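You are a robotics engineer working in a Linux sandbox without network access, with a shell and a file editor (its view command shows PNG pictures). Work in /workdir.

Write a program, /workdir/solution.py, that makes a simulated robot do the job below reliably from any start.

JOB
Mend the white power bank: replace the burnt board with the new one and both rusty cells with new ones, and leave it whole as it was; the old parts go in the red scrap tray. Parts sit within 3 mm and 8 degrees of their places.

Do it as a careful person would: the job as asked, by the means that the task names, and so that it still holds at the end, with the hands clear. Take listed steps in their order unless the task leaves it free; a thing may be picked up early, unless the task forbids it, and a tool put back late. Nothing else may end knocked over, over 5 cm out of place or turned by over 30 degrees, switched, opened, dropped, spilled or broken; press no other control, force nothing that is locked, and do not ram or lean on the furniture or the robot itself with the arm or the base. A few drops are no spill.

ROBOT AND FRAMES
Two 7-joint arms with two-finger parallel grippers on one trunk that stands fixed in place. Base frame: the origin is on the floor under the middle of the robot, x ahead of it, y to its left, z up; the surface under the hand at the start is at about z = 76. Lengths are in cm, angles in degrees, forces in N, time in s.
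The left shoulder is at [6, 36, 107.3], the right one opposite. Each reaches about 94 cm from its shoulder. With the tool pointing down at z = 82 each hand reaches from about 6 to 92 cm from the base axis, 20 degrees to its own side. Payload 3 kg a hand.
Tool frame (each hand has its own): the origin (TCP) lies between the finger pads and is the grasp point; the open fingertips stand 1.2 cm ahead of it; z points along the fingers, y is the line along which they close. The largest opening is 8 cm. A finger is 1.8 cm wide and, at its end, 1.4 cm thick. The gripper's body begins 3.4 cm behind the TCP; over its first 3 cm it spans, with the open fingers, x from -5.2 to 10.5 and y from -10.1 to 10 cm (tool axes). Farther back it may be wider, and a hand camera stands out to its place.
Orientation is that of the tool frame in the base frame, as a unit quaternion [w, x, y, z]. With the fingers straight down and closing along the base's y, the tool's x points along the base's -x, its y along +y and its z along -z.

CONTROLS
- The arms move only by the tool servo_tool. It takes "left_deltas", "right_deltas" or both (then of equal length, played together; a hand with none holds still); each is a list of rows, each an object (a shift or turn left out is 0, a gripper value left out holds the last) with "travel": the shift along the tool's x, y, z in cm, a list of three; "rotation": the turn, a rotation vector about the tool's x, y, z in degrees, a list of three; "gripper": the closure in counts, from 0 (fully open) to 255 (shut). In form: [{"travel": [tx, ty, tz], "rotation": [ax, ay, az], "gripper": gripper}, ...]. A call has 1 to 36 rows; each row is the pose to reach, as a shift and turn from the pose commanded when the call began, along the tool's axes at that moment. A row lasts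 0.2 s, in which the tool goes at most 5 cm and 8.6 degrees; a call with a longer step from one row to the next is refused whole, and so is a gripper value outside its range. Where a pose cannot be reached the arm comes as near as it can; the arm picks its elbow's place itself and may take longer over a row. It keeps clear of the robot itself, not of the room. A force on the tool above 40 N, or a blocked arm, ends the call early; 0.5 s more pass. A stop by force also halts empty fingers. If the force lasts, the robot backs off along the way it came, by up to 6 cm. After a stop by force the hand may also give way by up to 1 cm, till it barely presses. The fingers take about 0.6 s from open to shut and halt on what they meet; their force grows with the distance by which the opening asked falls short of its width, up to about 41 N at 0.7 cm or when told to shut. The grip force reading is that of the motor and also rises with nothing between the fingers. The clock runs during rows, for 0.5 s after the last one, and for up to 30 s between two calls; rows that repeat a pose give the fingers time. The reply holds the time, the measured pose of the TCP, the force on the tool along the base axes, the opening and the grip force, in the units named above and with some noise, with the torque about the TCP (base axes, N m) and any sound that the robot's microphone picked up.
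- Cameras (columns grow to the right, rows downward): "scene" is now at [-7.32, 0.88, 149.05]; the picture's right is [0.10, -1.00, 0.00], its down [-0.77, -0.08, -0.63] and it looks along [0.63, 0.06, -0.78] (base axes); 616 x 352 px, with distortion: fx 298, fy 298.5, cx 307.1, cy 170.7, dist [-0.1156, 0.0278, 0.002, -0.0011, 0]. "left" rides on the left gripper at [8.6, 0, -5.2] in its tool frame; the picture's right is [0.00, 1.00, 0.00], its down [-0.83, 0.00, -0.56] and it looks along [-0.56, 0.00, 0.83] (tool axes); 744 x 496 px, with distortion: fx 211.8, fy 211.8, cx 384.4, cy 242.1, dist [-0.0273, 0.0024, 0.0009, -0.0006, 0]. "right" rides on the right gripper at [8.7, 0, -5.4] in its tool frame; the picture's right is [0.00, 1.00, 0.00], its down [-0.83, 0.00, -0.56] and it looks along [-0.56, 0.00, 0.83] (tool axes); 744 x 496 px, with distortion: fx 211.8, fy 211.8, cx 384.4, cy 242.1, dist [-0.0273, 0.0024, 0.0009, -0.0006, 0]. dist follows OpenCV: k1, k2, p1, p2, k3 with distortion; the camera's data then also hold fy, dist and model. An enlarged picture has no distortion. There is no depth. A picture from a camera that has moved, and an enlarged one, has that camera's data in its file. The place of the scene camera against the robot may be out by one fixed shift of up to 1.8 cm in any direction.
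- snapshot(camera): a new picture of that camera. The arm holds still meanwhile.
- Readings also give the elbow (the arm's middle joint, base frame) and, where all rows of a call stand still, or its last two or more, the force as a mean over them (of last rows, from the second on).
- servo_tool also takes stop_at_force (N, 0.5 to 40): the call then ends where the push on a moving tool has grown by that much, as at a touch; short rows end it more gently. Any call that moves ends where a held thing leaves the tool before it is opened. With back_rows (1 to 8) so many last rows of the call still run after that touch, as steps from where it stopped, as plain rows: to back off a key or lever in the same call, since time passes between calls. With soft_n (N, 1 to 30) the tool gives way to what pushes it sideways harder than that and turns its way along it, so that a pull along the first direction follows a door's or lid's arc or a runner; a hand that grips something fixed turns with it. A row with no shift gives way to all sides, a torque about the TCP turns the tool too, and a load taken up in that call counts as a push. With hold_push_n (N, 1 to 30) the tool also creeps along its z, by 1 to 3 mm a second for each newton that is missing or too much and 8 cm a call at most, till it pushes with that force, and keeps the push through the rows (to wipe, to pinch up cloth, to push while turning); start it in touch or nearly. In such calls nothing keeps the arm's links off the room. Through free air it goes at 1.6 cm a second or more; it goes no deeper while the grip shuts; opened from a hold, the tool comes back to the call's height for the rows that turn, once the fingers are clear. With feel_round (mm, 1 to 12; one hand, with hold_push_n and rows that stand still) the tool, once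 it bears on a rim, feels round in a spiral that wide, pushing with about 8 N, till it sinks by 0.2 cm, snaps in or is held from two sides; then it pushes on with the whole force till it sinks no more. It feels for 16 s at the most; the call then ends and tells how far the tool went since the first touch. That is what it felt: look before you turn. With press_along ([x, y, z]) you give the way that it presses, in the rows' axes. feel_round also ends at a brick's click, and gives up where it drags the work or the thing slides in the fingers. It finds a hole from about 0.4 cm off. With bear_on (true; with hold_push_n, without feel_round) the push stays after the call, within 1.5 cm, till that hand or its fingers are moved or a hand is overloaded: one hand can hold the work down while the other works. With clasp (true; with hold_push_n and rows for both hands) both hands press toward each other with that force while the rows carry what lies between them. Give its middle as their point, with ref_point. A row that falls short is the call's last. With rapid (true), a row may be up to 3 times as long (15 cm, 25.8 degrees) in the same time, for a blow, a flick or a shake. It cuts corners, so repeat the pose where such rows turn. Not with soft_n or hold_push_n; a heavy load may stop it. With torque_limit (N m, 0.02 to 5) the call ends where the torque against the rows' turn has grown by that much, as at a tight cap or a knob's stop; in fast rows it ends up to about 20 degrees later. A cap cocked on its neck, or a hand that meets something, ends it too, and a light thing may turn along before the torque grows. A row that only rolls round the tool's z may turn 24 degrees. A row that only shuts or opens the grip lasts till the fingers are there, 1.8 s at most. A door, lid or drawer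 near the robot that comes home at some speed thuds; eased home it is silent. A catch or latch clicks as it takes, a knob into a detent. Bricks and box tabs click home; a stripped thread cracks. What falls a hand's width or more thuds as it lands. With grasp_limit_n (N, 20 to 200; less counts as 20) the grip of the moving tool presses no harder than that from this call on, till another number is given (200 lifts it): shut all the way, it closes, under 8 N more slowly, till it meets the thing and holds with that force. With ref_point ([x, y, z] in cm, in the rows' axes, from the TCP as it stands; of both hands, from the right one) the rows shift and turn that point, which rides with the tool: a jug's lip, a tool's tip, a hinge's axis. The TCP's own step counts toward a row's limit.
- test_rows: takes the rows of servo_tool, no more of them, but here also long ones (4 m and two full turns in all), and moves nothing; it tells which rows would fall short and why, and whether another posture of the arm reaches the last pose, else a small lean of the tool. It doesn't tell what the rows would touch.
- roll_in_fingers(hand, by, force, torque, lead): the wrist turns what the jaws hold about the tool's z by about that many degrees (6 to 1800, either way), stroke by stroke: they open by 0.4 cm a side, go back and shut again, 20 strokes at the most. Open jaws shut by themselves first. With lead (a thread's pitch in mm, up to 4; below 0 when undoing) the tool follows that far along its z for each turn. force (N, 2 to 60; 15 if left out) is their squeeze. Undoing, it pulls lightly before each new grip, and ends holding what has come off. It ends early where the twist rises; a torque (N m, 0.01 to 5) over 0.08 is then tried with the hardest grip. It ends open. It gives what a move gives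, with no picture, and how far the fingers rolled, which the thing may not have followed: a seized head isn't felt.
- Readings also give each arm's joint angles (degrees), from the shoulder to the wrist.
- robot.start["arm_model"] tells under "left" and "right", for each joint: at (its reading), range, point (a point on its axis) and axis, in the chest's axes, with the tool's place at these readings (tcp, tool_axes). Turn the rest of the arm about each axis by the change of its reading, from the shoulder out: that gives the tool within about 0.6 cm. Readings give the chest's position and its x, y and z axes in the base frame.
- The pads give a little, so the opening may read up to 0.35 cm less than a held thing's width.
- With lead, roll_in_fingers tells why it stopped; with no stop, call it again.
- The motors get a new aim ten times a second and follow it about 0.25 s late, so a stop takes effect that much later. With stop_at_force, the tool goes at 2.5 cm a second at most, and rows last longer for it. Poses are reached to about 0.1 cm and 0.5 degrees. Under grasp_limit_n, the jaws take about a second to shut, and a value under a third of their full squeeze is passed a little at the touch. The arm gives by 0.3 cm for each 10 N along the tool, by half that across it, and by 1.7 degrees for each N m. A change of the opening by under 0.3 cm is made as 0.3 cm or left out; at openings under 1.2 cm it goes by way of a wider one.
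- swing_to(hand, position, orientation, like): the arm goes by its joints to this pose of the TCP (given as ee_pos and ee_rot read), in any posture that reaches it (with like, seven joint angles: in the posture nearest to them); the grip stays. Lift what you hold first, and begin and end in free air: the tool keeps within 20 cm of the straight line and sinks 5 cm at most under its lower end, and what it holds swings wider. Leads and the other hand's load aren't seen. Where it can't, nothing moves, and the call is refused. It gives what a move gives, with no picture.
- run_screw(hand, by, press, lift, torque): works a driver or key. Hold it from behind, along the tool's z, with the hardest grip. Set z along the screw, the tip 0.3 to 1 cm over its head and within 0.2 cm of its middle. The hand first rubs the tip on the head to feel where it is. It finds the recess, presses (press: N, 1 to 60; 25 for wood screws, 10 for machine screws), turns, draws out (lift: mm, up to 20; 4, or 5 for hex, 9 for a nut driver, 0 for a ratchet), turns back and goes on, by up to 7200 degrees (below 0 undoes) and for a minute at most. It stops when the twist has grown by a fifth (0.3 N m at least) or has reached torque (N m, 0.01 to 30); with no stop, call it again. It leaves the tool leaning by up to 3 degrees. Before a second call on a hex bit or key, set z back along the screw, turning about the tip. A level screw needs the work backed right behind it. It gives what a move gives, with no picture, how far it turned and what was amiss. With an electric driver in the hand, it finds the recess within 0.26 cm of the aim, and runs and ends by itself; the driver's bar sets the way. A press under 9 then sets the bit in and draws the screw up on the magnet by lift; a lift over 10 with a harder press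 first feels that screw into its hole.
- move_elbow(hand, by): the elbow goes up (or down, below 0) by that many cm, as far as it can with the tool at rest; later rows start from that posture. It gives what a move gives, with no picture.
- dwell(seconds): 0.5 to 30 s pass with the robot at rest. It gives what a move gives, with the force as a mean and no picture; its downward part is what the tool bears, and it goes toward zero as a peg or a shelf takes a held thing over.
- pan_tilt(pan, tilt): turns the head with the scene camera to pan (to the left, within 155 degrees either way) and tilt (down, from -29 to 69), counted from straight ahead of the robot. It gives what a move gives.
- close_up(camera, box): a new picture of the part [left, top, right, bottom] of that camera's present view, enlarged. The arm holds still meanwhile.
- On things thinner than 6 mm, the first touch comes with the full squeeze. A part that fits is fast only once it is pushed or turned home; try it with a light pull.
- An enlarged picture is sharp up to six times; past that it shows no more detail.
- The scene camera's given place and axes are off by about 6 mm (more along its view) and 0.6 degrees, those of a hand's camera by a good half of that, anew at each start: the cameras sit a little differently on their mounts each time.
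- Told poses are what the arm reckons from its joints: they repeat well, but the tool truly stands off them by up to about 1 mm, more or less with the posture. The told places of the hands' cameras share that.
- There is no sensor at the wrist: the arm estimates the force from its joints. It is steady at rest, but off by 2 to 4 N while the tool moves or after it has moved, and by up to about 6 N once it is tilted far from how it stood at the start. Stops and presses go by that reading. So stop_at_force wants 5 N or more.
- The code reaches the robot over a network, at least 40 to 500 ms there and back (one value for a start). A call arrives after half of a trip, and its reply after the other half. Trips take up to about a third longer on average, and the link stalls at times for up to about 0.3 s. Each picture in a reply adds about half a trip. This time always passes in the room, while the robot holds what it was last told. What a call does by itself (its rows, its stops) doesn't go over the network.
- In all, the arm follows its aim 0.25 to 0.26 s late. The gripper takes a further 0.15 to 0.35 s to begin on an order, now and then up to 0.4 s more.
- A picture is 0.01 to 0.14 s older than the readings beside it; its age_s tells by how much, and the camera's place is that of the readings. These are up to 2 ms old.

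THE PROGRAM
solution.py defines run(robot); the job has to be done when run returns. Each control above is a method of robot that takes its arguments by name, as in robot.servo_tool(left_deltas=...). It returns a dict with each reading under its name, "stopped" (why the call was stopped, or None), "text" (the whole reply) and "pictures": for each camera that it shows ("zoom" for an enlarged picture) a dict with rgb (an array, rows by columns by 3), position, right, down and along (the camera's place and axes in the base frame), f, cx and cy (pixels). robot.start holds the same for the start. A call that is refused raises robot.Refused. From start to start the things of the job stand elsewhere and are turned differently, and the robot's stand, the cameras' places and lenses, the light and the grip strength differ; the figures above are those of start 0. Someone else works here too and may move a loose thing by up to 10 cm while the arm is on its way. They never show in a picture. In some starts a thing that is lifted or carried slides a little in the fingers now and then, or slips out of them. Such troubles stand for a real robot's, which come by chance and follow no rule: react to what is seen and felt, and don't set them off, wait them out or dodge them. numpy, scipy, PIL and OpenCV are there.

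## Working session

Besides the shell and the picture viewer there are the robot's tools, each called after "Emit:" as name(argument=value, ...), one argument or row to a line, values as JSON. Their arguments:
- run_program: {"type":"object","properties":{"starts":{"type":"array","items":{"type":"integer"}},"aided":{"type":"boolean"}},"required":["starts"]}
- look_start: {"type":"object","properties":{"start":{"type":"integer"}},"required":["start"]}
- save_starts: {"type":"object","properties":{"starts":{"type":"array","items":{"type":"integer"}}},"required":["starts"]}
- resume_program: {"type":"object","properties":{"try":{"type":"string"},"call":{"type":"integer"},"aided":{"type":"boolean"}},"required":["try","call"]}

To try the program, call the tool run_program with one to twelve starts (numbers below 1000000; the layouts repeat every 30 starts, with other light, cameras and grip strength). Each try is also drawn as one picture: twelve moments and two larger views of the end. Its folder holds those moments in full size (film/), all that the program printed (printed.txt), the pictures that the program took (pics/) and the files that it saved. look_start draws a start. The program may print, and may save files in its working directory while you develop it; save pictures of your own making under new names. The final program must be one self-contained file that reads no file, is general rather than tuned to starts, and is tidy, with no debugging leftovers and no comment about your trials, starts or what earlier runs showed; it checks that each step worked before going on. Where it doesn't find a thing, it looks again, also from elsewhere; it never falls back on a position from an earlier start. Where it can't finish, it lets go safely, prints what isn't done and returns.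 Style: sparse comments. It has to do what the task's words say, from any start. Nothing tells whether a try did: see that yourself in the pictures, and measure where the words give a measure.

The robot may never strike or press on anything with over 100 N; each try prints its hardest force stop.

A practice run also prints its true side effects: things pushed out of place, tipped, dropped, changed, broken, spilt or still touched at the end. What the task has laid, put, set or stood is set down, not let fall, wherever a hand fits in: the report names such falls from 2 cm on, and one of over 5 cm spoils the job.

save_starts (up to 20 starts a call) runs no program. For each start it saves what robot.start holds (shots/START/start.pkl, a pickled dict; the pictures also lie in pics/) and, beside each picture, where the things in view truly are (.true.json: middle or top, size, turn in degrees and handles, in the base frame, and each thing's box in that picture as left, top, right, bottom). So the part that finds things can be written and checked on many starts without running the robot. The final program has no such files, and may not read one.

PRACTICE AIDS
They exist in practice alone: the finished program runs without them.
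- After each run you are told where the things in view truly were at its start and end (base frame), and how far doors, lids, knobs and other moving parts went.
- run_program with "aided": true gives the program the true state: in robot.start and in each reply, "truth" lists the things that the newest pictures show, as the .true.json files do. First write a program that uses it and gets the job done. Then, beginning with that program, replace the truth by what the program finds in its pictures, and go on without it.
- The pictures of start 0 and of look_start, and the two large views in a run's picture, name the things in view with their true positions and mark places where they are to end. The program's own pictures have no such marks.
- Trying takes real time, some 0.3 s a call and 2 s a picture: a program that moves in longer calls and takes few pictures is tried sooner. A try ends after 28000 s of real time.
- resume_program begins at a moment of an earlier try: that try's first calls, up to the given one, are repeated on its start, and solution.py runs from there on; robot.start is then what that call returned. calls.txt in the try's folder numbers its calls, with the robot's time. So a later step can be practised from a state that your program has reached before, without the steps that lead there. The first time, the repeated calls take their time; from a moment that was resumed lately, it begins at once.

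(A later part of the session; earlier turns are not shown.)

```bash
cd /workdir && ls && wc -l dev/p[1-6]_*.py && cat tools/mk.sh && cat dev/p1_geom.py
```

```text
dev
dev_bak_0931
dev_bak_1055
dev_bak_1255
pics
runs
shots
solution.py
start0
tools
  159 dev/p1_geom.py
  251 dev/p2_models.py
  264 dev/p3_vision.py
  173 dev/p4_arm.py
   95 dev/p5_bench.py
  751 dev/p6_job.py
 1693 total
#!/bin/bash
# mk.sh [RESUME tuple] [LAST] [extra file]
cd /workdir; cat dev/p[1-9]_*.py dev/dbg.py $3 > solution.py; echo "RESUME = ${1:-None}; LAST = ${2:-99}" >> solution.py; python -c "import ast;ast.parse(open('solution.py').read())"
"""Mends the power bank: new board, new cells, old parts into the scrap tray."""
import contextlib
import copy
import functools
import heapq
import itertools
from dataclasses import dataclass, field, replace

import cv2
import numpy as np
from scipy import ndimage
from scipy.sparse.csgraph import connected_components
from scipy.spatial import cKDTree
from scipy.spatial.transform import Rotation

BENCH = 76.0
random = np.random.default_rng(0)
inv = np.linalg.inv


class Trouble(Exception):
    """The job cannot go on."""


class Setback(Exception):
    """A step has to be tried again."""


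class Lost(Setback):
    """A thing is not where it was thought to be."""


# ---------------------------------------------------------------- poses

def pose(p=(0, 0, 0), R=np.eye(3)):
    p, R = np.asarray(p, float), np.asarray(R, float)
    T = np.zeros(np.broadcast_shapes(p.shape[:-1], R.shape[:-2]) + (4, 4))
    T[..., :3, :3], T[..., :3, 3], T[..., 3, 3] = R, p, 1
    return T


def shift(x=0.0, y=0.0, z=0.0):
    return pose((x, y, z))


def twist(v):
    """Pose from a shift and a rotation vector in degrees."""
    v = np.array(v, float)
    return pose(v[..., :3], Rotation.from_rotvec(v[..., 3:], degrees=True).as_matrix())


def untwist(T):
    return np.r_[T[:3, 3], Rotation.from_matrix(T[:3, :3]).as_rotvec(degrees=True)]


def turn(x=0.0, y=0.0, z=0.0):
    return twist((0, 0, 0, x, y, z))


def apply(T, P):
    """The points P moved by one pose, or by each of many."""
    return np.asarray(P, float) @ T[..., :3, :3].swapaxes(-1, -2) + (T[:, None, :3, 3] if T.ndim == 3 else T[:3, 3])


def raised(T, height):
    return shift(z=height) @ T


def norm(v):
    return np.linalg.norm(v, axis=-1)


def unit(v):
    return v / (norm(v)[..., None] + 1e-12)


def heading(T):
    return np.degrees(np.arctan2(T[1, 0], T[0, 0]))


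def lean(T):
    return np.degrees(np.arccos(np.clip(T[..., 2, 2], -1, 1)))


def wrap(degrees):
    return (degrees + 180) % 360 - 180


def grid(*axes):
    return np.stack(np.meshgrid(*axes, indexing='ij'), -1).reshape(-1, len(axes))


# ---------------------------------------------------------------- shapes

class Solid:
    """A convex stack of rounded rectangles: (z, half length, half width, corner radius, x, y)."""

    def __init__(self, rings, mark=0, seen=True):
        steps = 6 if max(ring[3] for ring in rings) > 0 else 0
        corner = np.repeat(np.arange(4), steps + 1)
        a = np.radians(90 * corner + np.tile(np.linspace(0, 90, steps + 1), 4))
        sx, sy = np.array([1, -1, -1, 1])[corner], np.array([1, 1, -1, -1])[corner]
        V = np.array([np.c_[x + sx * (hx - r + 1e-4) + r * np.cos(a), y + sy * (hy - r + 1e-4) + r * np.sin(a),
                            np.full(len(a), z)] for z, hx, hy, r, x, y in rings])
        up, ahead = np.array([0, 0, 1.0]), np.roll(V, -1, 1)
        side = unit(np.cross(ahead[:-1] - V[:-1], V[1:] - V[:-1]))
        cap = np.broadcast_to(up, (1,) + V.shape[1:])
        faces = np.concatenate([-cap, side, cap])

        def rows(*parts):
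            return np.concatenate([part.reshape(-1, 3) for part in parts])

        self.a, self.b = rows(V, V[:-1]), rows(ahead, V[1:])
        self.left, self.right = rows(faces[:-1], side), rows(faces[1:], np.roll(side, 1, 1))
        self.sharp = (self.left * self.right).sum(1) < 0.8
        self.corners = rows(V)
        self.normals = rows(side, up, -up)
        self.offsets = (self.normals * rows(V[:-1], V[-1, 0], V[0, 0])).sum(1)
        self.mark, self.seen = mark, seen

    def edges(self, eye):
        sight = unit(eye - self.a)
        left, right = (sight * self.left).sum(1) > 0, (sight * self.right).sum(1) > 0
        shown = sight[:, 2] * self.mark > 0.2 if self.mark else (left != right) | (left & self.sharp)
        return self.a[shown], self.b[shown]

    def hides(self, eye, P, grow):
        rate = (P - eye) @ self.normals.T
        t = (self.offsets + grow - self.normals @ eye) / np.where(rate == 0, 1e-12, rate)
        return np.where(rate < 0, t, 0).max(1).clip(0) < np.where(rate >= 0, t, 1).min(1).clip(None, 1)


def block(hx, hy, z0, z1, r=0.0, x=0.0, y=0.0, seen=True):
    return Solid([(z0, hx, hy, r, x, y), (z1, hx, hy, r, x, y)], seen=seen)


def lathe(profile, x=0.0):
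    return Solid([(z, r, r, r, x, 0) for z, r in profile])


def outline(hx, hy, z, r, x=0.0):
    """A line on a top face, or on the underside."""
    return Solid([(z, hx, hy, r, x, 0)], mark=1 if z > 0 else -1)


def circle(r, z, x=0.0):
    return outline(r, r, z, r, x)


def skin(solids, gap=0.4):
    """Points spread over the solids."""
    points = []
    for solid in solids:
        if not solid.mark:
            low, high = solid.corners.min(0), solid.corners.max(0)
            P = grid(*[np.linspace(a, b, int((b - a) / gap) + 2) for a, b in zip(low, high)])
            outside = (P @ solid.normals.T - solid.offsets).max(1)
            points += [P[(outside < 0.01) & (outside > -gap / 2)], solid.corners]
    return np.concatenate(points)
```

```bash
cd /workdir && cat dev/p2_*.py dev/p3_*.py
```

```text
# ---------------------------------------------------------------- colours

def ramp(value, low, high):
    return np.clip((value - low) / (high - low), 0, 1)


def brightness(r, g, b):
    return 16 * np.exp((r + g + b) / 6)


def warmth(r, g, b):
    return r - b


def greenness(r, g, b):
    return 2 * g - r - b


def redness(r, g, b):
    return r - 3 * g + 2 * b


def green(r, g, b):
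    return ramp(g - np.maximum(r, b), 0.05, 0.22)


def olive(r, g, b):
    return ramp(g - np.maximum(r, b), 0.02, 0.12)


def vivid(r, g, b):
    return ramp(g - np.maximum(r, b), 0.38, 0.55)


def blue(r, g, b):
    return ramp(b - r, 0.25, 0.45) * ramp(b - g, 0.08, 0.2)


def red(r, g, b):
    return ramp(r - g, 0.45, 0.65) * ramp(b - g, -0.4, -0.25)


def orange(r, g, b):
    return ramp(r - b, 0.62, 0.85) * ramp(g - b, 0.3, 0.45)


def white(r, g, b):
    return ramp(np.ptp([r, g, b], axis=0), 0.3, 0.18) * ramp(g, 3.9, 4.3)


def rust(r, g, b):
    return ramp(r - b, 0.35, 0.55) * ramp(b - g, -0.1, -0.22)


def dark(r, g, b):
    return ramp(np.maximum(r, b), 4.75, 4.35) * ramp(r - g, 0.2, 0.1)


# ---------------------------------------------------------------- the hand

DOWN = turn(y=180)
PALM = np.concatenate([
    skin([block(2.3, 10.2, -6, -3.4), block(3.2, 10.2, -10.7, -6), block(2.6, 1.8, -8.4, -4.5, x=-2.6),
          block(2.15, 2, -9, -4.7, x=9.15), block(3.5, 2, -10, -7.3, x=3.5)], 1.2),
    skin([block(7, 7, -16, -11), block(9.5, 9.5, -29, -16)], 2.5)])


def fingers(width):
    def piece(sign, *rings, seen=True):
        return Solid([(z, hx, (far - near) / 2, 0, 0, sign * (width + near + far) / 2)
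                      for z, hx, near, far in rings], seen=seen)

    solids = []
    for sign in (-1, 1):
        for near, far in ((0, 0.943), (0.943, 1.413)):
            solids.append(piece(sign, (-0.493, 0.878, near, far), (1.026, 0.878, near, far), (1.22, 0.53, near, far)))
        solids += [piece(sign, (-1.9, 1.005, 1.585, 2.335), (-0.538, 0.905, 0.802, 1.56)),
                   piece(sign, (-3.4, 1.1, 0.6, 2.7), (-1.9, 1.05, 1.3, 2.6), seen=False)]
    return solids + [block(2.2, 10.2, -3.9, -3.4, seen=False)]


TIPS = np.concatenate([solid.corners for solid in fingers(3)[:-1]])


@functools.cache
def hand(*widths):
    return np.concatenate([PALM] + [skin(fingers(width)[:-1], 0.5) for width in widths])


# ---------------------------------------------------------------- the things

@dataclass(eq=False)
class Grip:
    pose: np.ndarray  # of the tool in the thing's frame
    width: float
    opening: float
    cost: float = 0.0
    exact: bool = False  # good for fitting the part into the bank
    skew: float = 0.0  # the hand comes turned by so much
    roll: float = 0.0  # or leaning toward one finger

    @property
    def endwise(self):
        return self.width > 4

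    @property
    def hand(self):
        return hand(self.width, self.opening)


@dataclass(eq=False)
class Kind:
    """Origin in the middle of the underside, x along the length, z up."""
    solids: list
    probes: list
    rests: list
    grips: list = field(default_factory=list)
    entry: float = 0.0  # how far over its seat it first meets the bank
    spins: tuple = (0,)
    flat: bool = False  # may lie face down after a fall

    def __post_init__(self):
        self.skin = skin(self.solids)
        self.colour, self.core, _ = self.probes[0]
        self.middle = (self.skin.min(0) + self.skin.max(0)) / 2


def grips(z, width, opening, pitches=(0,), spins=(0, 180), xs=(0,), cost=0.0):
    return [Grip(shift(x, 0, z) @ turn(z=spin) @ DOWN @ turn(y=pitch), width, opening, cost,
                 pitch == spin % 180 == x == 0) for x, spin, pitch in itertools.product(xs, spins, pitches)]


def skewed(straight, wider):
    return [Grip(grip.pose, grip.width, min(grip.opening + wider * abs(skew), 8), grip.cost + abs(skew) / 7, skew=skew)
            for grip in straight for skew in (0, *(both(18) if grip.endwise else both(18, 36)))]


def overturned(upright, *angles):
    return [replace(grip, pose=turn(x=-angle) @ grip.pose, exact=False)
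            for grip in skewed(upright, 0.03) for angle in angles]


def on_edge(y, z, width, opening, xs):
    """Grips by the faces, for a flat thing that stands or leans on a long edge."""
    return [Grip(shift(x, side * y, z) @ turn(x=-90 * side) @ turn(z=spin) @ DOWN, width, opening, abs(roll) / 20,
                 roll=roll) for x in xs for side in both(1) for spin in (0, 180) for roll in (0, *both(20, 36))]


def both(*values):
    return [sign * value for value in values for sign in (-1, 1)]


def hoop(hx, hy, heights, count=12):
    a = np.linspace(0, 2 * np.pi, count, endpoint=False)
    ring = np.c_[np.cos(a), np.sin(a)]
    if hx != hy:
        ring = np.clip(ring * [1.1, 2.2], -1, 1)
    return np.concatenate([np.c_[ring * [hx, hy], np.full(count, z)] for z in heights])


def pairs(make):
    return [solid for sign in (-1, 1) for solid in make(sign)]


SLOTS = (-3.15, -1.05, 1.05, 3.15)
CELL_SEAT, SHELL_SEAT, SPACER_SEAT, BOARD_SEAT = 2.8, 3.6, 8.9, 9.78
TRAY_FLOOR = 0.4

VICE = [block(6.58, 5.18, 0, 1.82, 1.0), block(4.7, 1.455, 1.82, 3.6, 0.9, seen=False),
        block(4.39, 1.2, 3.6, 4.1, 0.7, seen=False),
        *pairs(lambda s: [block(5.16, 0.762, 1.82, 3.18, y=s * 2.508), block(4.99, 0.145, 1.82, 3.19, y=s * 1.6)])]
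CELL_SOLIDS = [lathe([(0, 0.92), (6.31, 0.92), (6.39, 0.84)]), circle(0.39, 6.48)]
BOARD_SOLIDS = [block(4.0, 1.1, 0, 0.14, 0.3), block(0.43, 0.137, 0.14, 1.175),
                *pairs(lambda s: [block(0.646, 0.266, 0.14, 1.175, x=s * 1.7),
                                  circle(0.256, 0.14, s * 3.24), circle(0.345, 0.14, s * 3.24)])]
CELL_CORE, CELL_HALO = hoop(0.6, 0.6, (0.3, 2.2, 4.2, 6.1), 6), hoop(1.6, 1.6, (-0.6, 2, 4.5, 7.1), 8)
BOARD_CORE = grid(np.linspace(-3.7, 3.7, 8), (-0.85, 0.85), (0.14,))
BOARD_HALO = hoop(4.6, 1.7, (0.1,), 20)
WAIST_GRIPS = skewed([grip for z in (3.2, 1.7, 4.7)
                      for grip in grips(z, 1.75, 2.6, both(60, 75, 90, 105, 120), (0,), cost=abs(z - 3.2))], 0.05)
END_GRIPS = skewed([Grip(shift(0, side, 3.24) @ turn(y=90) @ turn(z=spin), 6.45, 7.3, 3 + 3 * abs(side))
                    for spin in both(90) for side in (0, *both(0.6))], 0.05)
BOARD_GRIPS = [*grips(1.6, 0.24, 1.6),
               *skewed(grips(1.6, 0.5, 1.8, (0, *both(15)), xs=both(1.7), cost=1), 0.035),
               *skewed(grips(1.72, 0.5, 1.8, both(30, 42), xs=both(1.7), cost=1), 0.035),
               *skewed(grips(1.6, 4.65, 6, (0, *both(8, 15)), (90, 270), cost=2), 0.02),
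               *skewed(grips(1.72, 4.65, 6, both(22, 30, 42), (90, 270), cost=2), 0.02),
               *overturned(grips(0.2, 2.15, 3, (0, *both(50)), xs=(0, *both(2.8))), 180),
               *on_edge(1, 0.07, 0.11, 2.2, both(3.5))]
SPACER_GRIPS = [*grips(1.42, 2.3, 4), *skewed(grips(1.42, 2.3, 3.6, (0, *both(25)), xs=both(2.2), cost=2), 0.035),
                *overturned(grips(0.6, 2.4, 3.2, (0, *both(50)), xs=(0, *both(3.2))), *both(152)),
                *on_edge(0.6, 0.44, 0.83, 2.4, (0,))]
RIGHTING = grips(5.7, 1.75, 3.4, (-45,), (0,))[0]  # stands a lying cell up
UPRIGHT, LYING, ROUND = turn(), turn(y=90), tuple(range(0, 360, 15))
TOPPLING = [turn(x=a) for a in both(62)] + [turn(y=a) for a in both(78)]  # from these a flat thing tips face up

CELL = Kind(CELL_SOLIDS, [(green, CELL_CORE, 1.1), (vivid, CELL_CORE, 0.5), (green, CELL_HALO, -1)], [UPRIGHT, LYING],
            [*grips(5, 1.75, 3.4, spins=(0,)), *grips(5.7, 1.75, 3.4, (0, *both(20, 35, 45, 55)), (0,), cost=1),
             *WAIST_GRIPS, *END_GRIPS], 1.3, ROUND)
RUSTY = Kind(CELL_SOLIDS, [(rust, CELL_CORE, 1.8), (rust, CELL_HALO, -1)], [UPRIGHT, LYING],
             grips(5.9, 1.75, 3.2, (0, *both(20, 30)), (0,)) + WAIST_GRIPS + END_GRIPS, 1.3, ROUND)
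BOARD = Kind(BOARD_SOLIDS, [(green, BOARD_CORE, 1.4), (vivid, BOARD_CORE, -0.3), (green, BOARD_HALO, -0.7),
                            (green, grid((-2, -1.4, 1.4, 2), (0,), (1.17,)), -0.3)],
             [UPRIGHT], BOARD_GRIPS, 0.6, flat=True)
BOARD_BACK = Kind(BOARD_SOLIDS, [(olive, BOARD_CORE * (0.95, 0.7, 1), 1.3), (green, BOARD_HALO, -1),
                                 (vivid, BOARD_CORE, -0.5)], [UPRIGHT])
BURNT = Kind(BOARD_SOLIDS, [(dark, BOARD_CORE, 1.6), (dark, BOARD_HALO, -1)], [UPRIGHT], BOARD_GRIPS, 0.6, flat=True)
SPACER = Kind([block(4.335, 1.18, 0, 0.88, 0.7), *(circle(0.95, 0, x) for x in SLOTS),
               *pairs(lambda s: [lathe([(0.88, 0.165), (1.22, 0.165), (1.48, 0.08)], s * 3.24)])],
              [(orange, hoop(3.9, 0.9, (0.2, 0.7)), 1.5), (orange, hoop(5, 1.9, (0.4,), 20), -1)],
              [UPRIGHT], SPACER_GRIPS, 0.4, flat=True)
SHELL = Kind([block(4.7, 1.455, 0, 7.69, 0.91), outline(0.425, 0.136, 7.69, 0.05),
              *pairs(lambda s: [outline(0.636, 0.266, 7.69, 0.05, s * 1.7)])],
             [(white, hoop(4.2, 1.1, (0.4, 3.8, 7.3)), 1.8), (white, hoop(5.5, 2.3, (-0.8, 3.8, 8.5)), -1)],
             [UPRIGHT], grips(6.1, 2.85, 5) + grips(8, 2.85, 5, cost=5), 7.4)
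TRAY = Kind([block(7, 5.5, 0, TRAY_FLOOR, seen=False), outline(6.96, 5.46, 2.5, 1),
             *pairs(lambda s: [block(7, 0.2, 0, 2.5, y=s * 5.3, seen=False),
                               block(0.2, 5.5, 0, 2.5, x=s * 6.8, seen=False)])],
            [(red, hoop(6.7, 5.2, (2.3,), 32), 1.3), (red, hoop(7.7, 6.2, (2.5,), 32), -1)], [UPRIGHT])
BANK = Kind(VICE, [(blue, grid((-5.8, -2, 2, 5.8), (-4.5, -2.6, 2.6, 4.5), (2.0,)), 1),
                   (blue, hoop(7.8, 6.4, (1.0,), 20), -0.5),
                   (white, hoop(3.9, 0.9, (5, 8, 10.8)), 0.5)], [UPRIGHT])


@dataclass(eq=False)
class Thing:
    name: str
    kind: Kind
    state: str = 'loose'  # or mounted, held, scrapped
    seat: np.ndarray = None  # in the bank's frame
    T: np.ndarray = None
    rough: bool = False  # seen only from afar, so that its tilt and its ends are in doubt
    fallen: bool = False

    @property
    def centre(self):
        return apply(self.T, self.kind.middle)

    @property
    def points(self):
        return apply(self.T, self.kind.skin)

    @property
    def floor(self):
        return max(BENCH, self.points[:, 2].min())

    @property
    def body(self):
        return self.kind.solids, self.T


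# ---------------------------------------------------------------- pictures

def camera_pose(picture):
    axes = np.c_[picture['right'], picture['down'], picture['along']]
    return pose(picture['position'], Rotation.from_matrix(axes).as_matrix())


class View:
    def __init__(self, picture, T=None, blockers=()):
        self.f, self.centre = picture['f'], np.array([picture['cx'], picture['cy']], float)
        self.T = camera_pose(picture) if T is None else T
        self.blockers = list(blockers)
        self.rgb = np.ascontiguousarray(picture['rgb'])
        if picture.get('dist') is not None:
            K = np.array([[self.f, 0, self.centre[0]], [0, picture['fy'], self.centre[1]], [0, 0, 1]])
            self.rgb = cv2.undistort(self.rgb, K, np.array(picture['dist'], float))
        self.size = np.array(self.rgb.shape[1::-1])
        self.masks, self.weight = {}, 1.0
        self.screen = np.broadcast_to(0, self.rgb.shape[:2])  # points lower than this are hidden

    def soft(self):
        return cv2.GaussianBlur(16 * np.sqrt(self.rgb.astype(np.float32)), (0, 0), 0.7)

    def project(self, Q):
        return Q[..., :2] / np.maximum(Q[..., 2:], 0.5) * self.f + self.centre

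    def pixels(self, P):
        return self.project(apply(inv(self.T), P))

    def inside(self, u, margin=0):
        return ((u >= margin) & (u <= self.size - 1 - margin)).all(-1)

    def index(self, u):
        return tuple(u[..., k].clip(0, self.size[k] - 1).round().astype(int) for k in (1, 0))

    def paint(self, shapes):
        """An image of (points, value) pairs, the later ones on top."""
        image = np.zeros(self.rgb.shape[:2], np.float32)
        for P, value in shapes:
            u = self.pixels(P).clip(-5000, 5000)
            cv2.fillConvexPoly(image, cv2.convexHull(u.round().astype(np.int32)), float(value))
        return cv2.dilate(image, np.ones((7, 7), np.uint8))

    def logs(self):
        return np.log((self.soft() / 16) ** 2 + 6)

    def grain(self):
        grey = self.soft().mean(2)
        fine = np.sqrt(cv2.GaussianBlur((grey - cv2.GaussianBlur(grey, (0, 0), 1.5)) ** 2, (0, 0), 1.5))
        return np.log(fine + np.median(fine))

    def change(self, earlier, look):
        lens = np.array([[self.f, 0, self.centre[0]], [0, self.f, self.centre[1]], [0, 0, 1]])
        warp = lens @ (inv(self.T) @ earlier.T)[:3, :3] @ inv(lens)
        change = cv2.GaussianBlur(look(self) - cv2.warpPerspective(look(earlier), warp, self.size), (0, 0), 1)
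        return change - np.median(change, (0, 1))

    def without(self, shapes, earlier, speckled):
        """The view without what the shapes hide and what an earlier view from the same place showed."""
        view = copy.copy(self)
        view.screen, view.masks, view.weight = self.paint(shapes), {}, np.nan if speckled else 1.0
        for other in earlier:
            if norm(untwist(inv(other.T) @ self.T)) < 1:
                change = self.change(other, View.logs)
                hue = cv2.morphologyEx(np.ptp(change, axis=2), cv2.MORPH_OPEN, np.ones((5, 5)))
                if speckled:
                    view.weight = np.maximum(ramp(hue, 0.2, 0.32), ramp(self.change(other, View.grain), 0.2, 0.55))
                else:
                    view.weight = np.maximum(ramp(hue, 0.12, 0.24), ramp(abs(change[..., 1]), 0.3, 0.5))
        return view

    def mask(self, colour):
        """How much each pixel has this colour; NaN where the hand is in the way."""
        if colour not in self.masks:
            hidden = self.paint((apply(T, solid.corners), 1) for solids, T in self.blockers for solid in solids)
            shown = self.weight * colour(*self.logs().transpose(2, 0, 1))
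            self.masks[colour] = np.where(hidden, np.nan, shown).astype(np.float32)
        return self.masks[colour]

    def read(self, image, P):
        u = self.pixels(P).astype(np.float32)
        return cv2.remap(image, u[..., 0], u[..., 1], cv2.INTER_LINEAR, borderValue=(np.nan,) * 4)


# ---------------------------------------------------------------- finding things by colour

def shade(views, colour, P, doubt=0.5):
    """Mean of a colour at the points P over the views that see them."""
    total, count = np.zeros((2,) + P.shape[:-1])
    for view in views:
        u = view.pixels(P)
        pixel = view.index(u)
        value = view.mask(colour)[pixel]
        seen = view.inside(u) & np.isfinite(value) & (P[..., 2] > view.screen[pixel])
        total += np.where(seen, value, 0)
        count += seen
    return total / np.maximum(count, doubt)


def likeness(kind, views, poses):
    score = 0
    for colour, points, weight in kind.probes:
        score = score + weight * shade(views, colour, apply(poses, points), min(2, len(views))).mean(1)
    return score


def resting(kind, rest, v):
    """Poses for rows of (x, y, height of the lowest point, tilt about x, tilt about y, heading)."""
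    T = twist(v * [0, 0, 0, 1, 1, 0]) @ twist(v * [0, 0, 0, 0, 0, 1]) @ rest @ pose(-kind.middle)
    corners = np.concatenate([solid.corners for solid in kind.solids])
    T[:, 2, 3] = BENCH + v[:, 2] - (T[:, 2, :3] @ corners.T).min(1)
    T[:, :2, 3] += v[:, :2]
    return T


def find(kind, views, places, loose=True):
    """The pose near one of the places (x, y, height over the bench) that best fits the colours, and its score."""
    best = (-1, None)
    for rest in kind.rests:
        likely = places
        if loose:
            height = apply(resting(kind, rest, np.zeros((1, 6)))[0], kind.core)[:, 2].mean()
            likely = places[shade(views, kind.colour, places + (0, 0, height), min(2, len(views))) > 0.3]
        if len(likely) == 0:
            continue
        count = int(np.clip(6 * len(likely), 3000, 20000))
        tilts = random.normal(size=(count, 2)) * random.choice((0, 15 * loose), (count, 1))
        v = np.c_[likely[random.integers(len(likely), size=count)], tilts, random.uniform(-180, 180, count)]
        for scale in np.geomspace(1, 0.08, 10):
            v[:, 2] = v[:, 2].clip(0)
            score = likeness(kind, views, resting(kind, rest, v)) - 0.002 * norm(v[:, 3:5]) - 0.02 * v[:, 2].clip(0, 3)
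            order = np.argsort(-score)[:int(15 + 100 * scale)]
            best = max(best, (score[order[0]], resting(kind, rest, v[order[:1]])[0]), key=lambda pair: pair[0])
            v = v[order[random.integers(len(order), size=800)]]
            v += scale * random.normal(size=v.shape) * [0.5, 0.5, 0.4 * loose, 8 * loose, 8 * loose, 12]
    return best


def traces(view, T):
    """What tells a board's ends apart: the fine print on its face, less what looks the same both ways round."""
    P = grid(np.linspace(-3.85, 3.85, 193), np.linspace(-1, 1, 51), (0.14,)).reshape(193, 51, 3)
    face = view.read(view.mask(brightness), apply(T, P))
    face = cv2.GaussianBlur(face, (0, 0), 1) - cv2.GaussianBlur(face, (0, 0), 2.5)
    return np.nan_to_num(face - face[::-1, ::-1]) * (abs(P[..., 1]) > 0.5) * (abs(P[..., 0]) > 2.7)


def agreement(old, new):
    """From -1, the other way round, to 1, the same way round."""
    return cv2.matchTemplate(np.pad(new, 1), old, cv2.TM_CCORR_NORMED).mean()


# ---------------------------------------------------------------- fitting models to edges

def rims(view, solids, T, blockers):
    """Visible points on the edges of solids that lie at T in the camera's frame, and the edges' directions."""
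    eye, points, ways = inv(T)[:3, 3], [np.zeros((0, 3))], [np.zeros((0, 3))]
    for solid in solids:
        a, b = solid.edges(eye)
        if solid.seen and len(a):
            length = norm(view.project(apply(T, b)) - view.project(apply(T, a))).clip(1e-6, 900)
            ends = np.cumsum(length)
            along = np.arange(3, ends[-1], 6)
            k = np.searchsorted(ends, along)
            P = b[k] - (b - a)[k] * ((ends[k] - along) / length[k])[:, None]
            shown = view.inside(view.project(apply(T, P)), 4)
            for other in solids:
                if other is not solid and not other.mark:
                    shown &= ~other.hides(eye, P, -0.01)
            points.append(P[shown])
            ways.append(unit(b - a)[k][shown])
    P, D = np.concatenate(points), np.concatenate(ways)
    for others, there in [*blockers, *view.blockers]:
        camera = inv(there) @ view.T
        for other in others:
            if not other.mark:
                shown = ~other.hides(camera[:3, 3], apply(camera @ T, P), 0.03)
                P, D = P[shown], D[shown]
    return P, D


def profiles(view, u, normal, reach):
    """Strength and exact place of the picture's edges along each normal."""
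    steps = np.arange(-reach - 1, reach + 2)
    at = (u[:, None] + normal[:, None] * steps[:, None]).astype(np.float32)
    soft = view.soft()
    gx, gy = (cv2.remap(cv2.Sobel(soft, -1, dx, 1 - dx, scale=1 / 8), at[..., 0], at[..., 1], cv2.INTER_CUBIC)
              for dx in (1, 0))
    nx, ny = normal.T[:, :, None, None]
    across, along = norm(gx * nx + gy * ny), norm(gx * ny - gy * nx)
    a, b, c = across[:, :-2], across[:, 1:-1], across[:, 2:]
    peak = (b >= a) & (b > c) & (b > 1.2) & (b > 2 * along[:, 1:-1])
    return np.where(peak, b / (b + 3), 0), steps[1:-1] + np.where(peak, (a - c) / (a - 2 * b + c - 1e-6) / 2, 0)


def hunt(J, strength, start):
    """The step (in spreads) that lays most model edges on edges of the picture."""
    count, reach = len(J), strength.shape[1] // 2
    cloud = start * random.normal(size=(2500, J.shape[1]))
    cloud[0] = 0
    for blur in np.geomspace(max(reach / 12, 1.5), 1.0, 7):
        table = np.tanh(ndimage.gaussian_filter1d(strength, blur, mode='constant') * blur * 2.5)
        at = (cloud @ J.T + reach + 0.5).clip(0, 2 * reach).astype(int)
        score = table[np.arange(count), at].mean(1) - 0.002 * (cloud ** 2).sum(1)
        kept = cloud[np.argsort(-score)[:40]]
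        scatter = inv(J.T @ J / count / (0.6 * blur) ** 2 + np.eye(J.shape[1]) / (0.4 * start) ** 2)
        cloud = kept[random.integers(40, size=1000)]
        cloud = np.r_[kept, cloud + random.normal(size=cloud.shape) @ np.linalg.cholesky(scatter).T]
    return kept[0]


def fit(scene, spread, blockers=()):
    """Fits x, where scene(x) lists (view, solids, their pose in the camera's frame).

    Returns x and, for each item, the share of the model's edges that the picture shows.
    """
    spread = np.array(spread, float)
    x = np.zeros(len(spread))
    for start in (1, 0.25, 0, 0):
        items = scene(x * spread)
        moved = [scene((x + 1e-3 * step) * spread) for step in np.eye(len(x))]
        found = []
        for i, (view, solids, T) in enumerate(items):
            P, D = rims(view, solids, T, blockers)
            u = view.project(apply(T, P))
            normal = unit(view.project(apply(T, P + 0.01 * D)) - u)[:, ::-1] * [1, -1]
            J = np.array([((view.project(apply(other[i][2], P)) - u) * normal).sum(1) for other in moved]).T * 1e3
            found.append((view, u, normal, J))
        J = np.concatenate([item[3] for item in found])
        if len(J) < 30:
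            return x * spread, np.zeros(len(items))
        reach = int(min(5 + 2.5 * start * norm(J).max(), 200))
        strength, place = map(np.concatenate, zip(*[profiles(*item[:3], reach) for item in found if len(item[1])]))
        telling = (J @ inv(J.T @ J + 50 * np.eye(len(x))) * J).sum(1)
        some = random.choice(len(J), 600, p=telling / telling.sum())
        step = hunt(J[some], strength[some], start) if start else np.zeros(len(x))
        for blur in (2, 1.5, 1, 0.8, 0.8):
            off = place - (J @ step)[:, None]
            weight = strength * np.exp(-0.5 * (off / blur) ** 2)
            pick = np.arange(len(J)), weight.argmax(1)
            off, weight = off[pick], weight[pick]
            step = step + np.linalg.solve(J.T * weight @ J + 4 * np.eye(len(x)), J.T * weight @ off - 4 * (x + step))
        x = x + step
    hits = np.split((abs(off) < 1.3) & (weight > 0), np.cumsum([len(item[1]) for item in found])[:-1])
    return x * spread, np.array([hit.sum() / max(len(hit), 20) for hit in hits])


def fit_pose(views, solids, T, centre, spread, blockers=(), axes=np.eye(4)):
    """Refines the pose T; the spread counts along the given axes and about the centre.

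    The arm's readings are not exact, so each view but the last may shift a little.
    """
    frame = pose(centre, axes[:3, :3])

    def moved(x):
        return frame @ twist(x[:6]) @ inv(frame) @ T

    def scene(x):
        offsets = [*x[6:].reshape(-1, 2), (0, 0)]
        return [(view, solids, shift(*offset) @ inv(view.T) @ moved(x)) for view, offset in zip(views, offsets)]

    x, shares = fit(scene, [*spread] + [0.05, 0.05] * (len(views) - 1), blockers)
    return moved(x), shares.min()
```

```bash
cd /workdir && cat dev/p4_*.py dev/p5_*.py
```

```text
def way_up(thing, views, blockers):
    """Fits a thing turned every way about its length, and keeps the pose that explains most edges."""
    solids, pivot = thing.kind.solids, pose(thing.kind.core.mean(0))

    def evidence(result):
        T, share = result
        return (share - 0.3) * len(rims(views[-1], solids, inv(views[-1].T) @ T, ())[0])

    return max((fit_pose(views, solids, thing.T @ pivot @ turn(x=roll) @ inv(pivot), thing.centre,
                         (0.5, 0.5, 0.5, 8, 4, 4), blockers, thing.T) for roll in range(0, 360, 20)), key=evidence)


# ---------------------------------------------------------------- an arm

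def spin_of(T):
    Q = T @ DOWN
    return np.degrees(np.arctan2(Q[..., 1, 0] - Q[..., 0, 1], Q[..., 0, 0] + Q[..., 1, 1]))


def tool_pose(x, y, z, tilt_x=0.0, tilt_y=0.0, spin=0.0):
    return shift(x, y, z) @ turn(tilt_x, tilt_y) @ turn(z=spin) @ DOWN


def row(v):
    return {'travel': v[:3].tolist(), 'rotation': v[3:].tolist()}


class Arm:
    def __init__(self, robot, side):
        self.robot, self.side = robot, side
        self.sign = 1 if side == 'left' else -1
        self.shoulder = np.array([6, 36 * self.sign, 107.3])
        self.middle = -75 * self.sign
        self.rest = tool_pose(42, 48 * self.sign, 107)
        self.read(robot.start)
        self.aim = self.at
        self.lens = robot.start['pictures'][side]
        self.mount = self.told_mount = inv(self.at) @ camera_pose(self.lens)
        self.load = self.grip = self.hold = self.first_hold = self.secure = None

    def read(self, reply):
        w, x, y, z = reply[self.side + '_ee_rot']
        self.at = pose(reply[self.side + '_ee_pos'], Rotation.from_quat([x, y, z, w]).as_matrix())
        self.width, self.elbow = reply[self.side + '_gripper_width'], reply[self.side + '_elbow']
        self.wound = abs(reply[self.side + '_joint angles'][2]) > 50
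        self.stopped, self.text = reply.get('stopped'), reply.get('text', '')

    def span(self, T):
        """From shoulder to wrist; the arm is straight at 72."""
        axis = T[..., :3, 2]
        wrist = T[..., :3, 3] - 21 * axis - self.shoulder
        return norm(wrist - 8.8 * unit(wrist - axis * (wrist * axis).sum(-1, keepdims=True)))

    def strain(self, T):
        tilt, spin, span = 180 - lean(T), abs(wrap(spin_of(T) - self.middle)), self.span(T)
        to_other_arm = norm((T[..., :3, 3] - 21 * T[..., :3, 2] - self.shoulder * (1, -1, 1))[..., :2])
        cramp = np.maximum(span - 60, 34 - span).clip(0) + 2 * (26 - to_other_arm).clip(0)
        cost = tilt / 15 + (spin / 80) ** 2 + (cramp / 4) ** 2
        return np.where((tilt < 57) & (spin < 135) & (span < 69), cost, np.inf)

    def within_reach(self, T, span):
        while self.span(T) > span:
            T = pose(0.3 * unit((self.shoulder - T[:3, 3]) * [1, 1, 0])) @ T
        return T

    def stance(self, T):
        """A tool pose as place, tilt from straight down, and spin counted round the wrist's middle."""
        tilt = unit(np.cross([0, 0, -1.0], T[:3, 2])) * (180 - lean(T))
        return np.r_[T[:3, 3], tilt[:2], self.middle + wrap(spin_of(T) - self.middle)]

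    def path(self, poses, pace, swivel):
        stances, path = [self.stance(T) for T in poses], []
        for a, b in zip(stances, stances[1:]):
            d = b - a
            count = int(max(norm(d[:3]) / pace, (norm(d[3:5]) + abs(d[5])) / swivel)) + 1
            path += [tool_pose(*(a + d * k / count)) for k in range(1, count + 1)]
        return path

    def rows(self, path):
        return [row(untwist(inv(self.aim) @ T)) for T in path]

    def servo(self, rows, **options):
        self.read(self.robot.servo_tool(**{self.side + '_deltas': rows}, **options))
        self.aim = self.aim @ twist(np.r_[rows[-1]['travel'], rows[-1]['rotation']])
        if self.stopped or 'hold_push_n' in options or self.miss(self.aim) > 0.8:
            self.aim = self.at
        if self.load:
            self.load.T = self.at @ self.hold

    def miss(self, T):
        v = untwist(inv(self.at) @ T)
        return max(norm(v[:3]), norm(v[3:]) / 8)

    def go(self, *goals, pace=4.5, touch=None):
        """Moves straight through the goals; False if a touch or anything else ended the move early."""
        options = {'stop_at_force': touch} if touch else {}
        path = self.path([self.aim, *goals], pace, 8)
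        path += path[-1:] * 2
        for k in range(0, len(path), 21):
            self.servo(self.rows(path[k:k + 21]), **options)
            if self.stopped or self.miss(path[:k + 21][-1]) > 0.8:
                return False
        return True

    def settle(self, T):
        """The servo skips tiny steps, so each axis that is off steps away and comes back."""
        fine = np.array([0.03, 0.03, 0.15, 0.2, 0.2, 0.25])
        for _ in range(5):
            error = untwist(inv(self.at) @ T)
            wrong = abs(error) > fine
            if not wrong.any():
                break
            away = wrong * -np.sign(error) * np.repeat((0.16, 0.7), 3)
            self.servo([row(away)] * 2 + [row(wrong * (error - 0.7 * error.clip(-fine, fine)))] * 4)

    def unwind(self):
        """The elbow drifts over many moves; at rest, in free air, the arm swings back to a plain posture."""
        x, y, z, w = Rotation.from_matrix(self.rest[:3, :3]).as_quat().tolist()
        with contextlib.suppress(self.robot.Refused):
            self.read(self.robot.swing_to(hand=self.side, position=self.rest[:3, 3].tolist(),
                                          orientation=[w, x, y, z], like=[0, -25, 0, 145, 0, 60, 0]))
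            self.aim = self.at if self.stopped else self.rest

    def reaches(self, *goals):
        rows = self.rows(self.path([self.aim, *goals], 60, 60))
        return 'fall short' not in self.robot.test_rows(**{self.side + '_deltas': rows})['text']

    def jaws(self, width):
        self.servo([{**row(np.zeros(6)), 'gripper': int(round(255 * (1 - width / 8)))}] * 2)

    def close_up(self, box):
        picture = self.robot.close_up(camera=self.side, box=[int(v) for v in box])['pictures']['zoom']
        self.at = pose(self.at[:3, 3], (camera_pose(picture) @ inv(self.told_mount))[:3, :3])
        return View(picture, self.at @ self.mount, [(fingers(self.width), self.at)])

    def look(self, P, border=12):
        """A picture that just takes in the points P."""
        Q = apply(inv(self.at @ self.mount), P)
        flat = Q[:, :2] / Q[:, 2:].clip(2)
        bend = 1 + self.lens['dist'][0] * (flat ** 2).sum(1, keepdims=True).clip(0, 3)
        u = flat * bend * self.lens['f'] + [self.lens['cx'], self.lens['cy']]
        size = np.array(self.lens['rgb'].shape[1::-1])
        u = u.clip(0, size)
        half = size / 2 * np.clip(((np.ptp(u, axis=0) + 2 * border) / size).max(), 0.18, 1)
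        middle = ((u.min(0) + u.max(0)) / 2).clip(half, size - half)
        return self.close_up(np.r_[middle - half, middle + half])

    def overview(self):
        height, width = self.lens['rgb'].shape[:2]
        left = self.lens['cx'] - 0.37 * width
        view = self.close_up([left, 0, left + 0.74 * width, 0.74 * height])
        if self.load:
            view.blockers.append(self.load.body)
        return view

    def find_camera(self):
        """Learns from its own fingers where the camera really sits."""
        seen = []
        for width in (4, 1.4, 8):
            self.jaws(width)
            view = self.look(apply(self.at, grid((-1, 1), (-width / 2 - 1.5, width / 2 + 1.5), (-1, 1.3))), 25)
            view.blockers = []
            seen.append((view, fingers(self.width)))

        def scene(x):
            return [(view, solids, inv(self.told_mount @ twist(x))) for view, solids in seen]

        fits = [fit(scene, [spread] * 3 + [0.3] * 3) for spread in (0.3, 0.45, 0.6)]
        x, shares = max(fits, key=lambda result: result[1].sum())
        self.mount = self.told_mount @ twist(x)
        return shares.min() > 0.5


# ---------------------------------------------------------------- the bench

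class Bench:
    """Maps of the bench seen from above: where it is bare, and how high the clutter stands."""
    STEP, SHAPE = 0.25, (240, 400)
    MARGINS = ((0.25, 0, np.inf), (0.5, 0.1, 10), (1, 0.2, 4), (1.75, 0.3, 1.5))  # sideways, upward, cost

    def __init__(self, middle):
        self.middle = middle.copy()
        self.corner = middle - self.STEP * np.array(self.SHAPE) / 2
        self.places = self.corner + self.STEP * grid(*map(np.arange, self.SHAPE))
        self.tint = self.bare = None
        self.top = np.ones(self.SHAPE, bool)
        self.clutter = np.full(self.SHAPE, -np.inf)

    def cells(self, P):
        return tuple(((P[..., :2] - self.corner) / self.STEP + 0.5).clip(0, np.array(self.SHAPE) - 1).astype(int).T)

    def widen(self, image, radius):
        size = 2 * int(np.ceil(radius / self.STEP)) + 1
        disc = cv2.getStructuringElement(cv2.MORPH_ELLIPSE, (size, size))
        return cv2.dilate(image.astype(np.float32), disc).astype(image.dtype)

    def distance(self, mask):
        return self.STEP * ndimage.distance_transform_edt(~mask)

    def stack(self, P):
        heights = np.full(self.SHAPE, -np.inf)
        np.maximum.at(heights, self.cells(P), P[:, 2])
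        return heights

    def level(self, view, image, z):
        """The image laid on the level plane at height z."""
        lens = np.array([[view.f, 0, view.centre[0]], [0, view.f, view.centre[1]], [0, 0, 1]])
        plane = np.array([[0, self.STEP, self.corner[0]], [self.STEP, 0, self.corner[1]], [0, 0, z], [0, 0, 1]])
        return cv2.warpPerspective(image, lens @ inv(view.T)[:3] @ plane, self.SHAPE[::-1],
                                   flags=cv2.INTER_LINEAR | cv2.WARP_INVERSE_MAP, borderValue=(np.nan,) * 4)

    def relief(self, views):
        """Points where the edges of most pictures meet, each the best one along its lines of sight."""
        greys = [cv2.GaussianBlur(view.mask(brightness), (0, 0), 0.6) for view in views]
        heights, accord = BENCH + np.arange(-0.6, 16, 0.3), []
        for z in heights:
            total, count = np.zeros((2,) + self.SHAPE, np.float32), np.zeros(self.SHAPE, np.float32)
            for view, grey in zip(views, greys):
                image = self.level(view, grey, z)
                slope = np.array([cv2.Sobel(image, -1, dx, 1 - dx, scale=1 / 8) for dx in (0, 1)])
                slope /= cv2.magnitude(*slope) + 2.5
                count += np.isfinite(slope[0])
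                total += cv2.patchNaNs(slope, 0)
            accord.append(cv2.blur(cv2.magnitude(*total) / (count + 5), (3, 3)))
        accord = np.array(accord)
        level, *cell = np.nonzero((accord > 0.3) & (accord == ndimage.maximum_filter1d(accord, 5, 0)))
        P, score = np.c_[self.corner + self.STEP * np.transpose(cell), heights[level]], accord[(level, *cell)]
        wins, seen, through = np.zeros((3, len(P)))
        for view, grey in zip(views, greys):
            u = view.pixels(P)
            pixel = view.index(u)
            shown = view.inside(u) & np.isfinite(grey[pixel])
            best = np.zeros_like(grey)
            np.maximum.at(best, pixel, score * shown)
            wins += shown & (score > 0.95 * cv2.dilate(best, np.ones((3, 3)))[pixel])
            seen += shown
            wood = self.wooden(view.mask(warmth), view.mask(greenness))
            through += shown & ndimage.binary_erosion(wood, iterations=3)[pixel]
        P = P[(wins > 0.35 * (seen + 2)) & (through < 1) & (seen > 4)]
        P = P[cKDTree(P).query_ball_point(P, 1.0, return_length=True) > 6]
        tree = cKDTree(P)
        cluster = connected_components(tree.sparse_distance_matrix(tree, 1.5, output_type='coo_matrix'))[1]
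        return P[(np.bincount(cluster)[cluster] > 25) | (P[:, 2] < BENCH + 4)]

    def wooden(self, warm, greenish):
        return np.hypot(warm - self.tint[0], greenish - self.tint[1]) < 0.6 * norm(self.tint)

    def chart(self, views, things):
        tint = np.ma.median(np.ma.masked_invalid(
            [[self.level(view, view.mask(colour), BENCH) for colour in (warmth, greenness)] for view in views]), 0)
        self.tint = np.ma.median(tint[:, 40:160].reshape(2, -1), 1).filled()
        self.bare = ndimage.binary_opening(self.wooden(*tint.filled(np.nan)), iterations=3)
        self.top = np.maximum.accumulate(self.bare, axis=0)
        known = np.isfinite(self.stack(np.concatenate([thing.points for thing in things])))
        counts = (self.distance(~self.top) > 1.5) & (self.distance(~self.bare) < 0.8) & (self.distance(known) > 0.8)
        self.clutter = np.where(counts, self.stack(self.relief(views)), -np.inf)
        self.clutter[self.clutter < BENCH + 1] = -np.inf

    def heights(self, P):
        """The heights of the clutter and the points P, grown by each margin."""
        tops = np.maximum(self.clutter, self.stack(P)).clip(0)
        return [(self.widen(tops, wide) + high).clip(BENCH + 0.1) for wide, high, _ in self.MARGINS]

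    def crowding(self, heights, P):
        cells = self.cells(P)
        return next((cost for tops, (_, _, cost) in zip(heights, self.MARGINS) if (P[:, 2] < tops[cells]).any()), 0)
```

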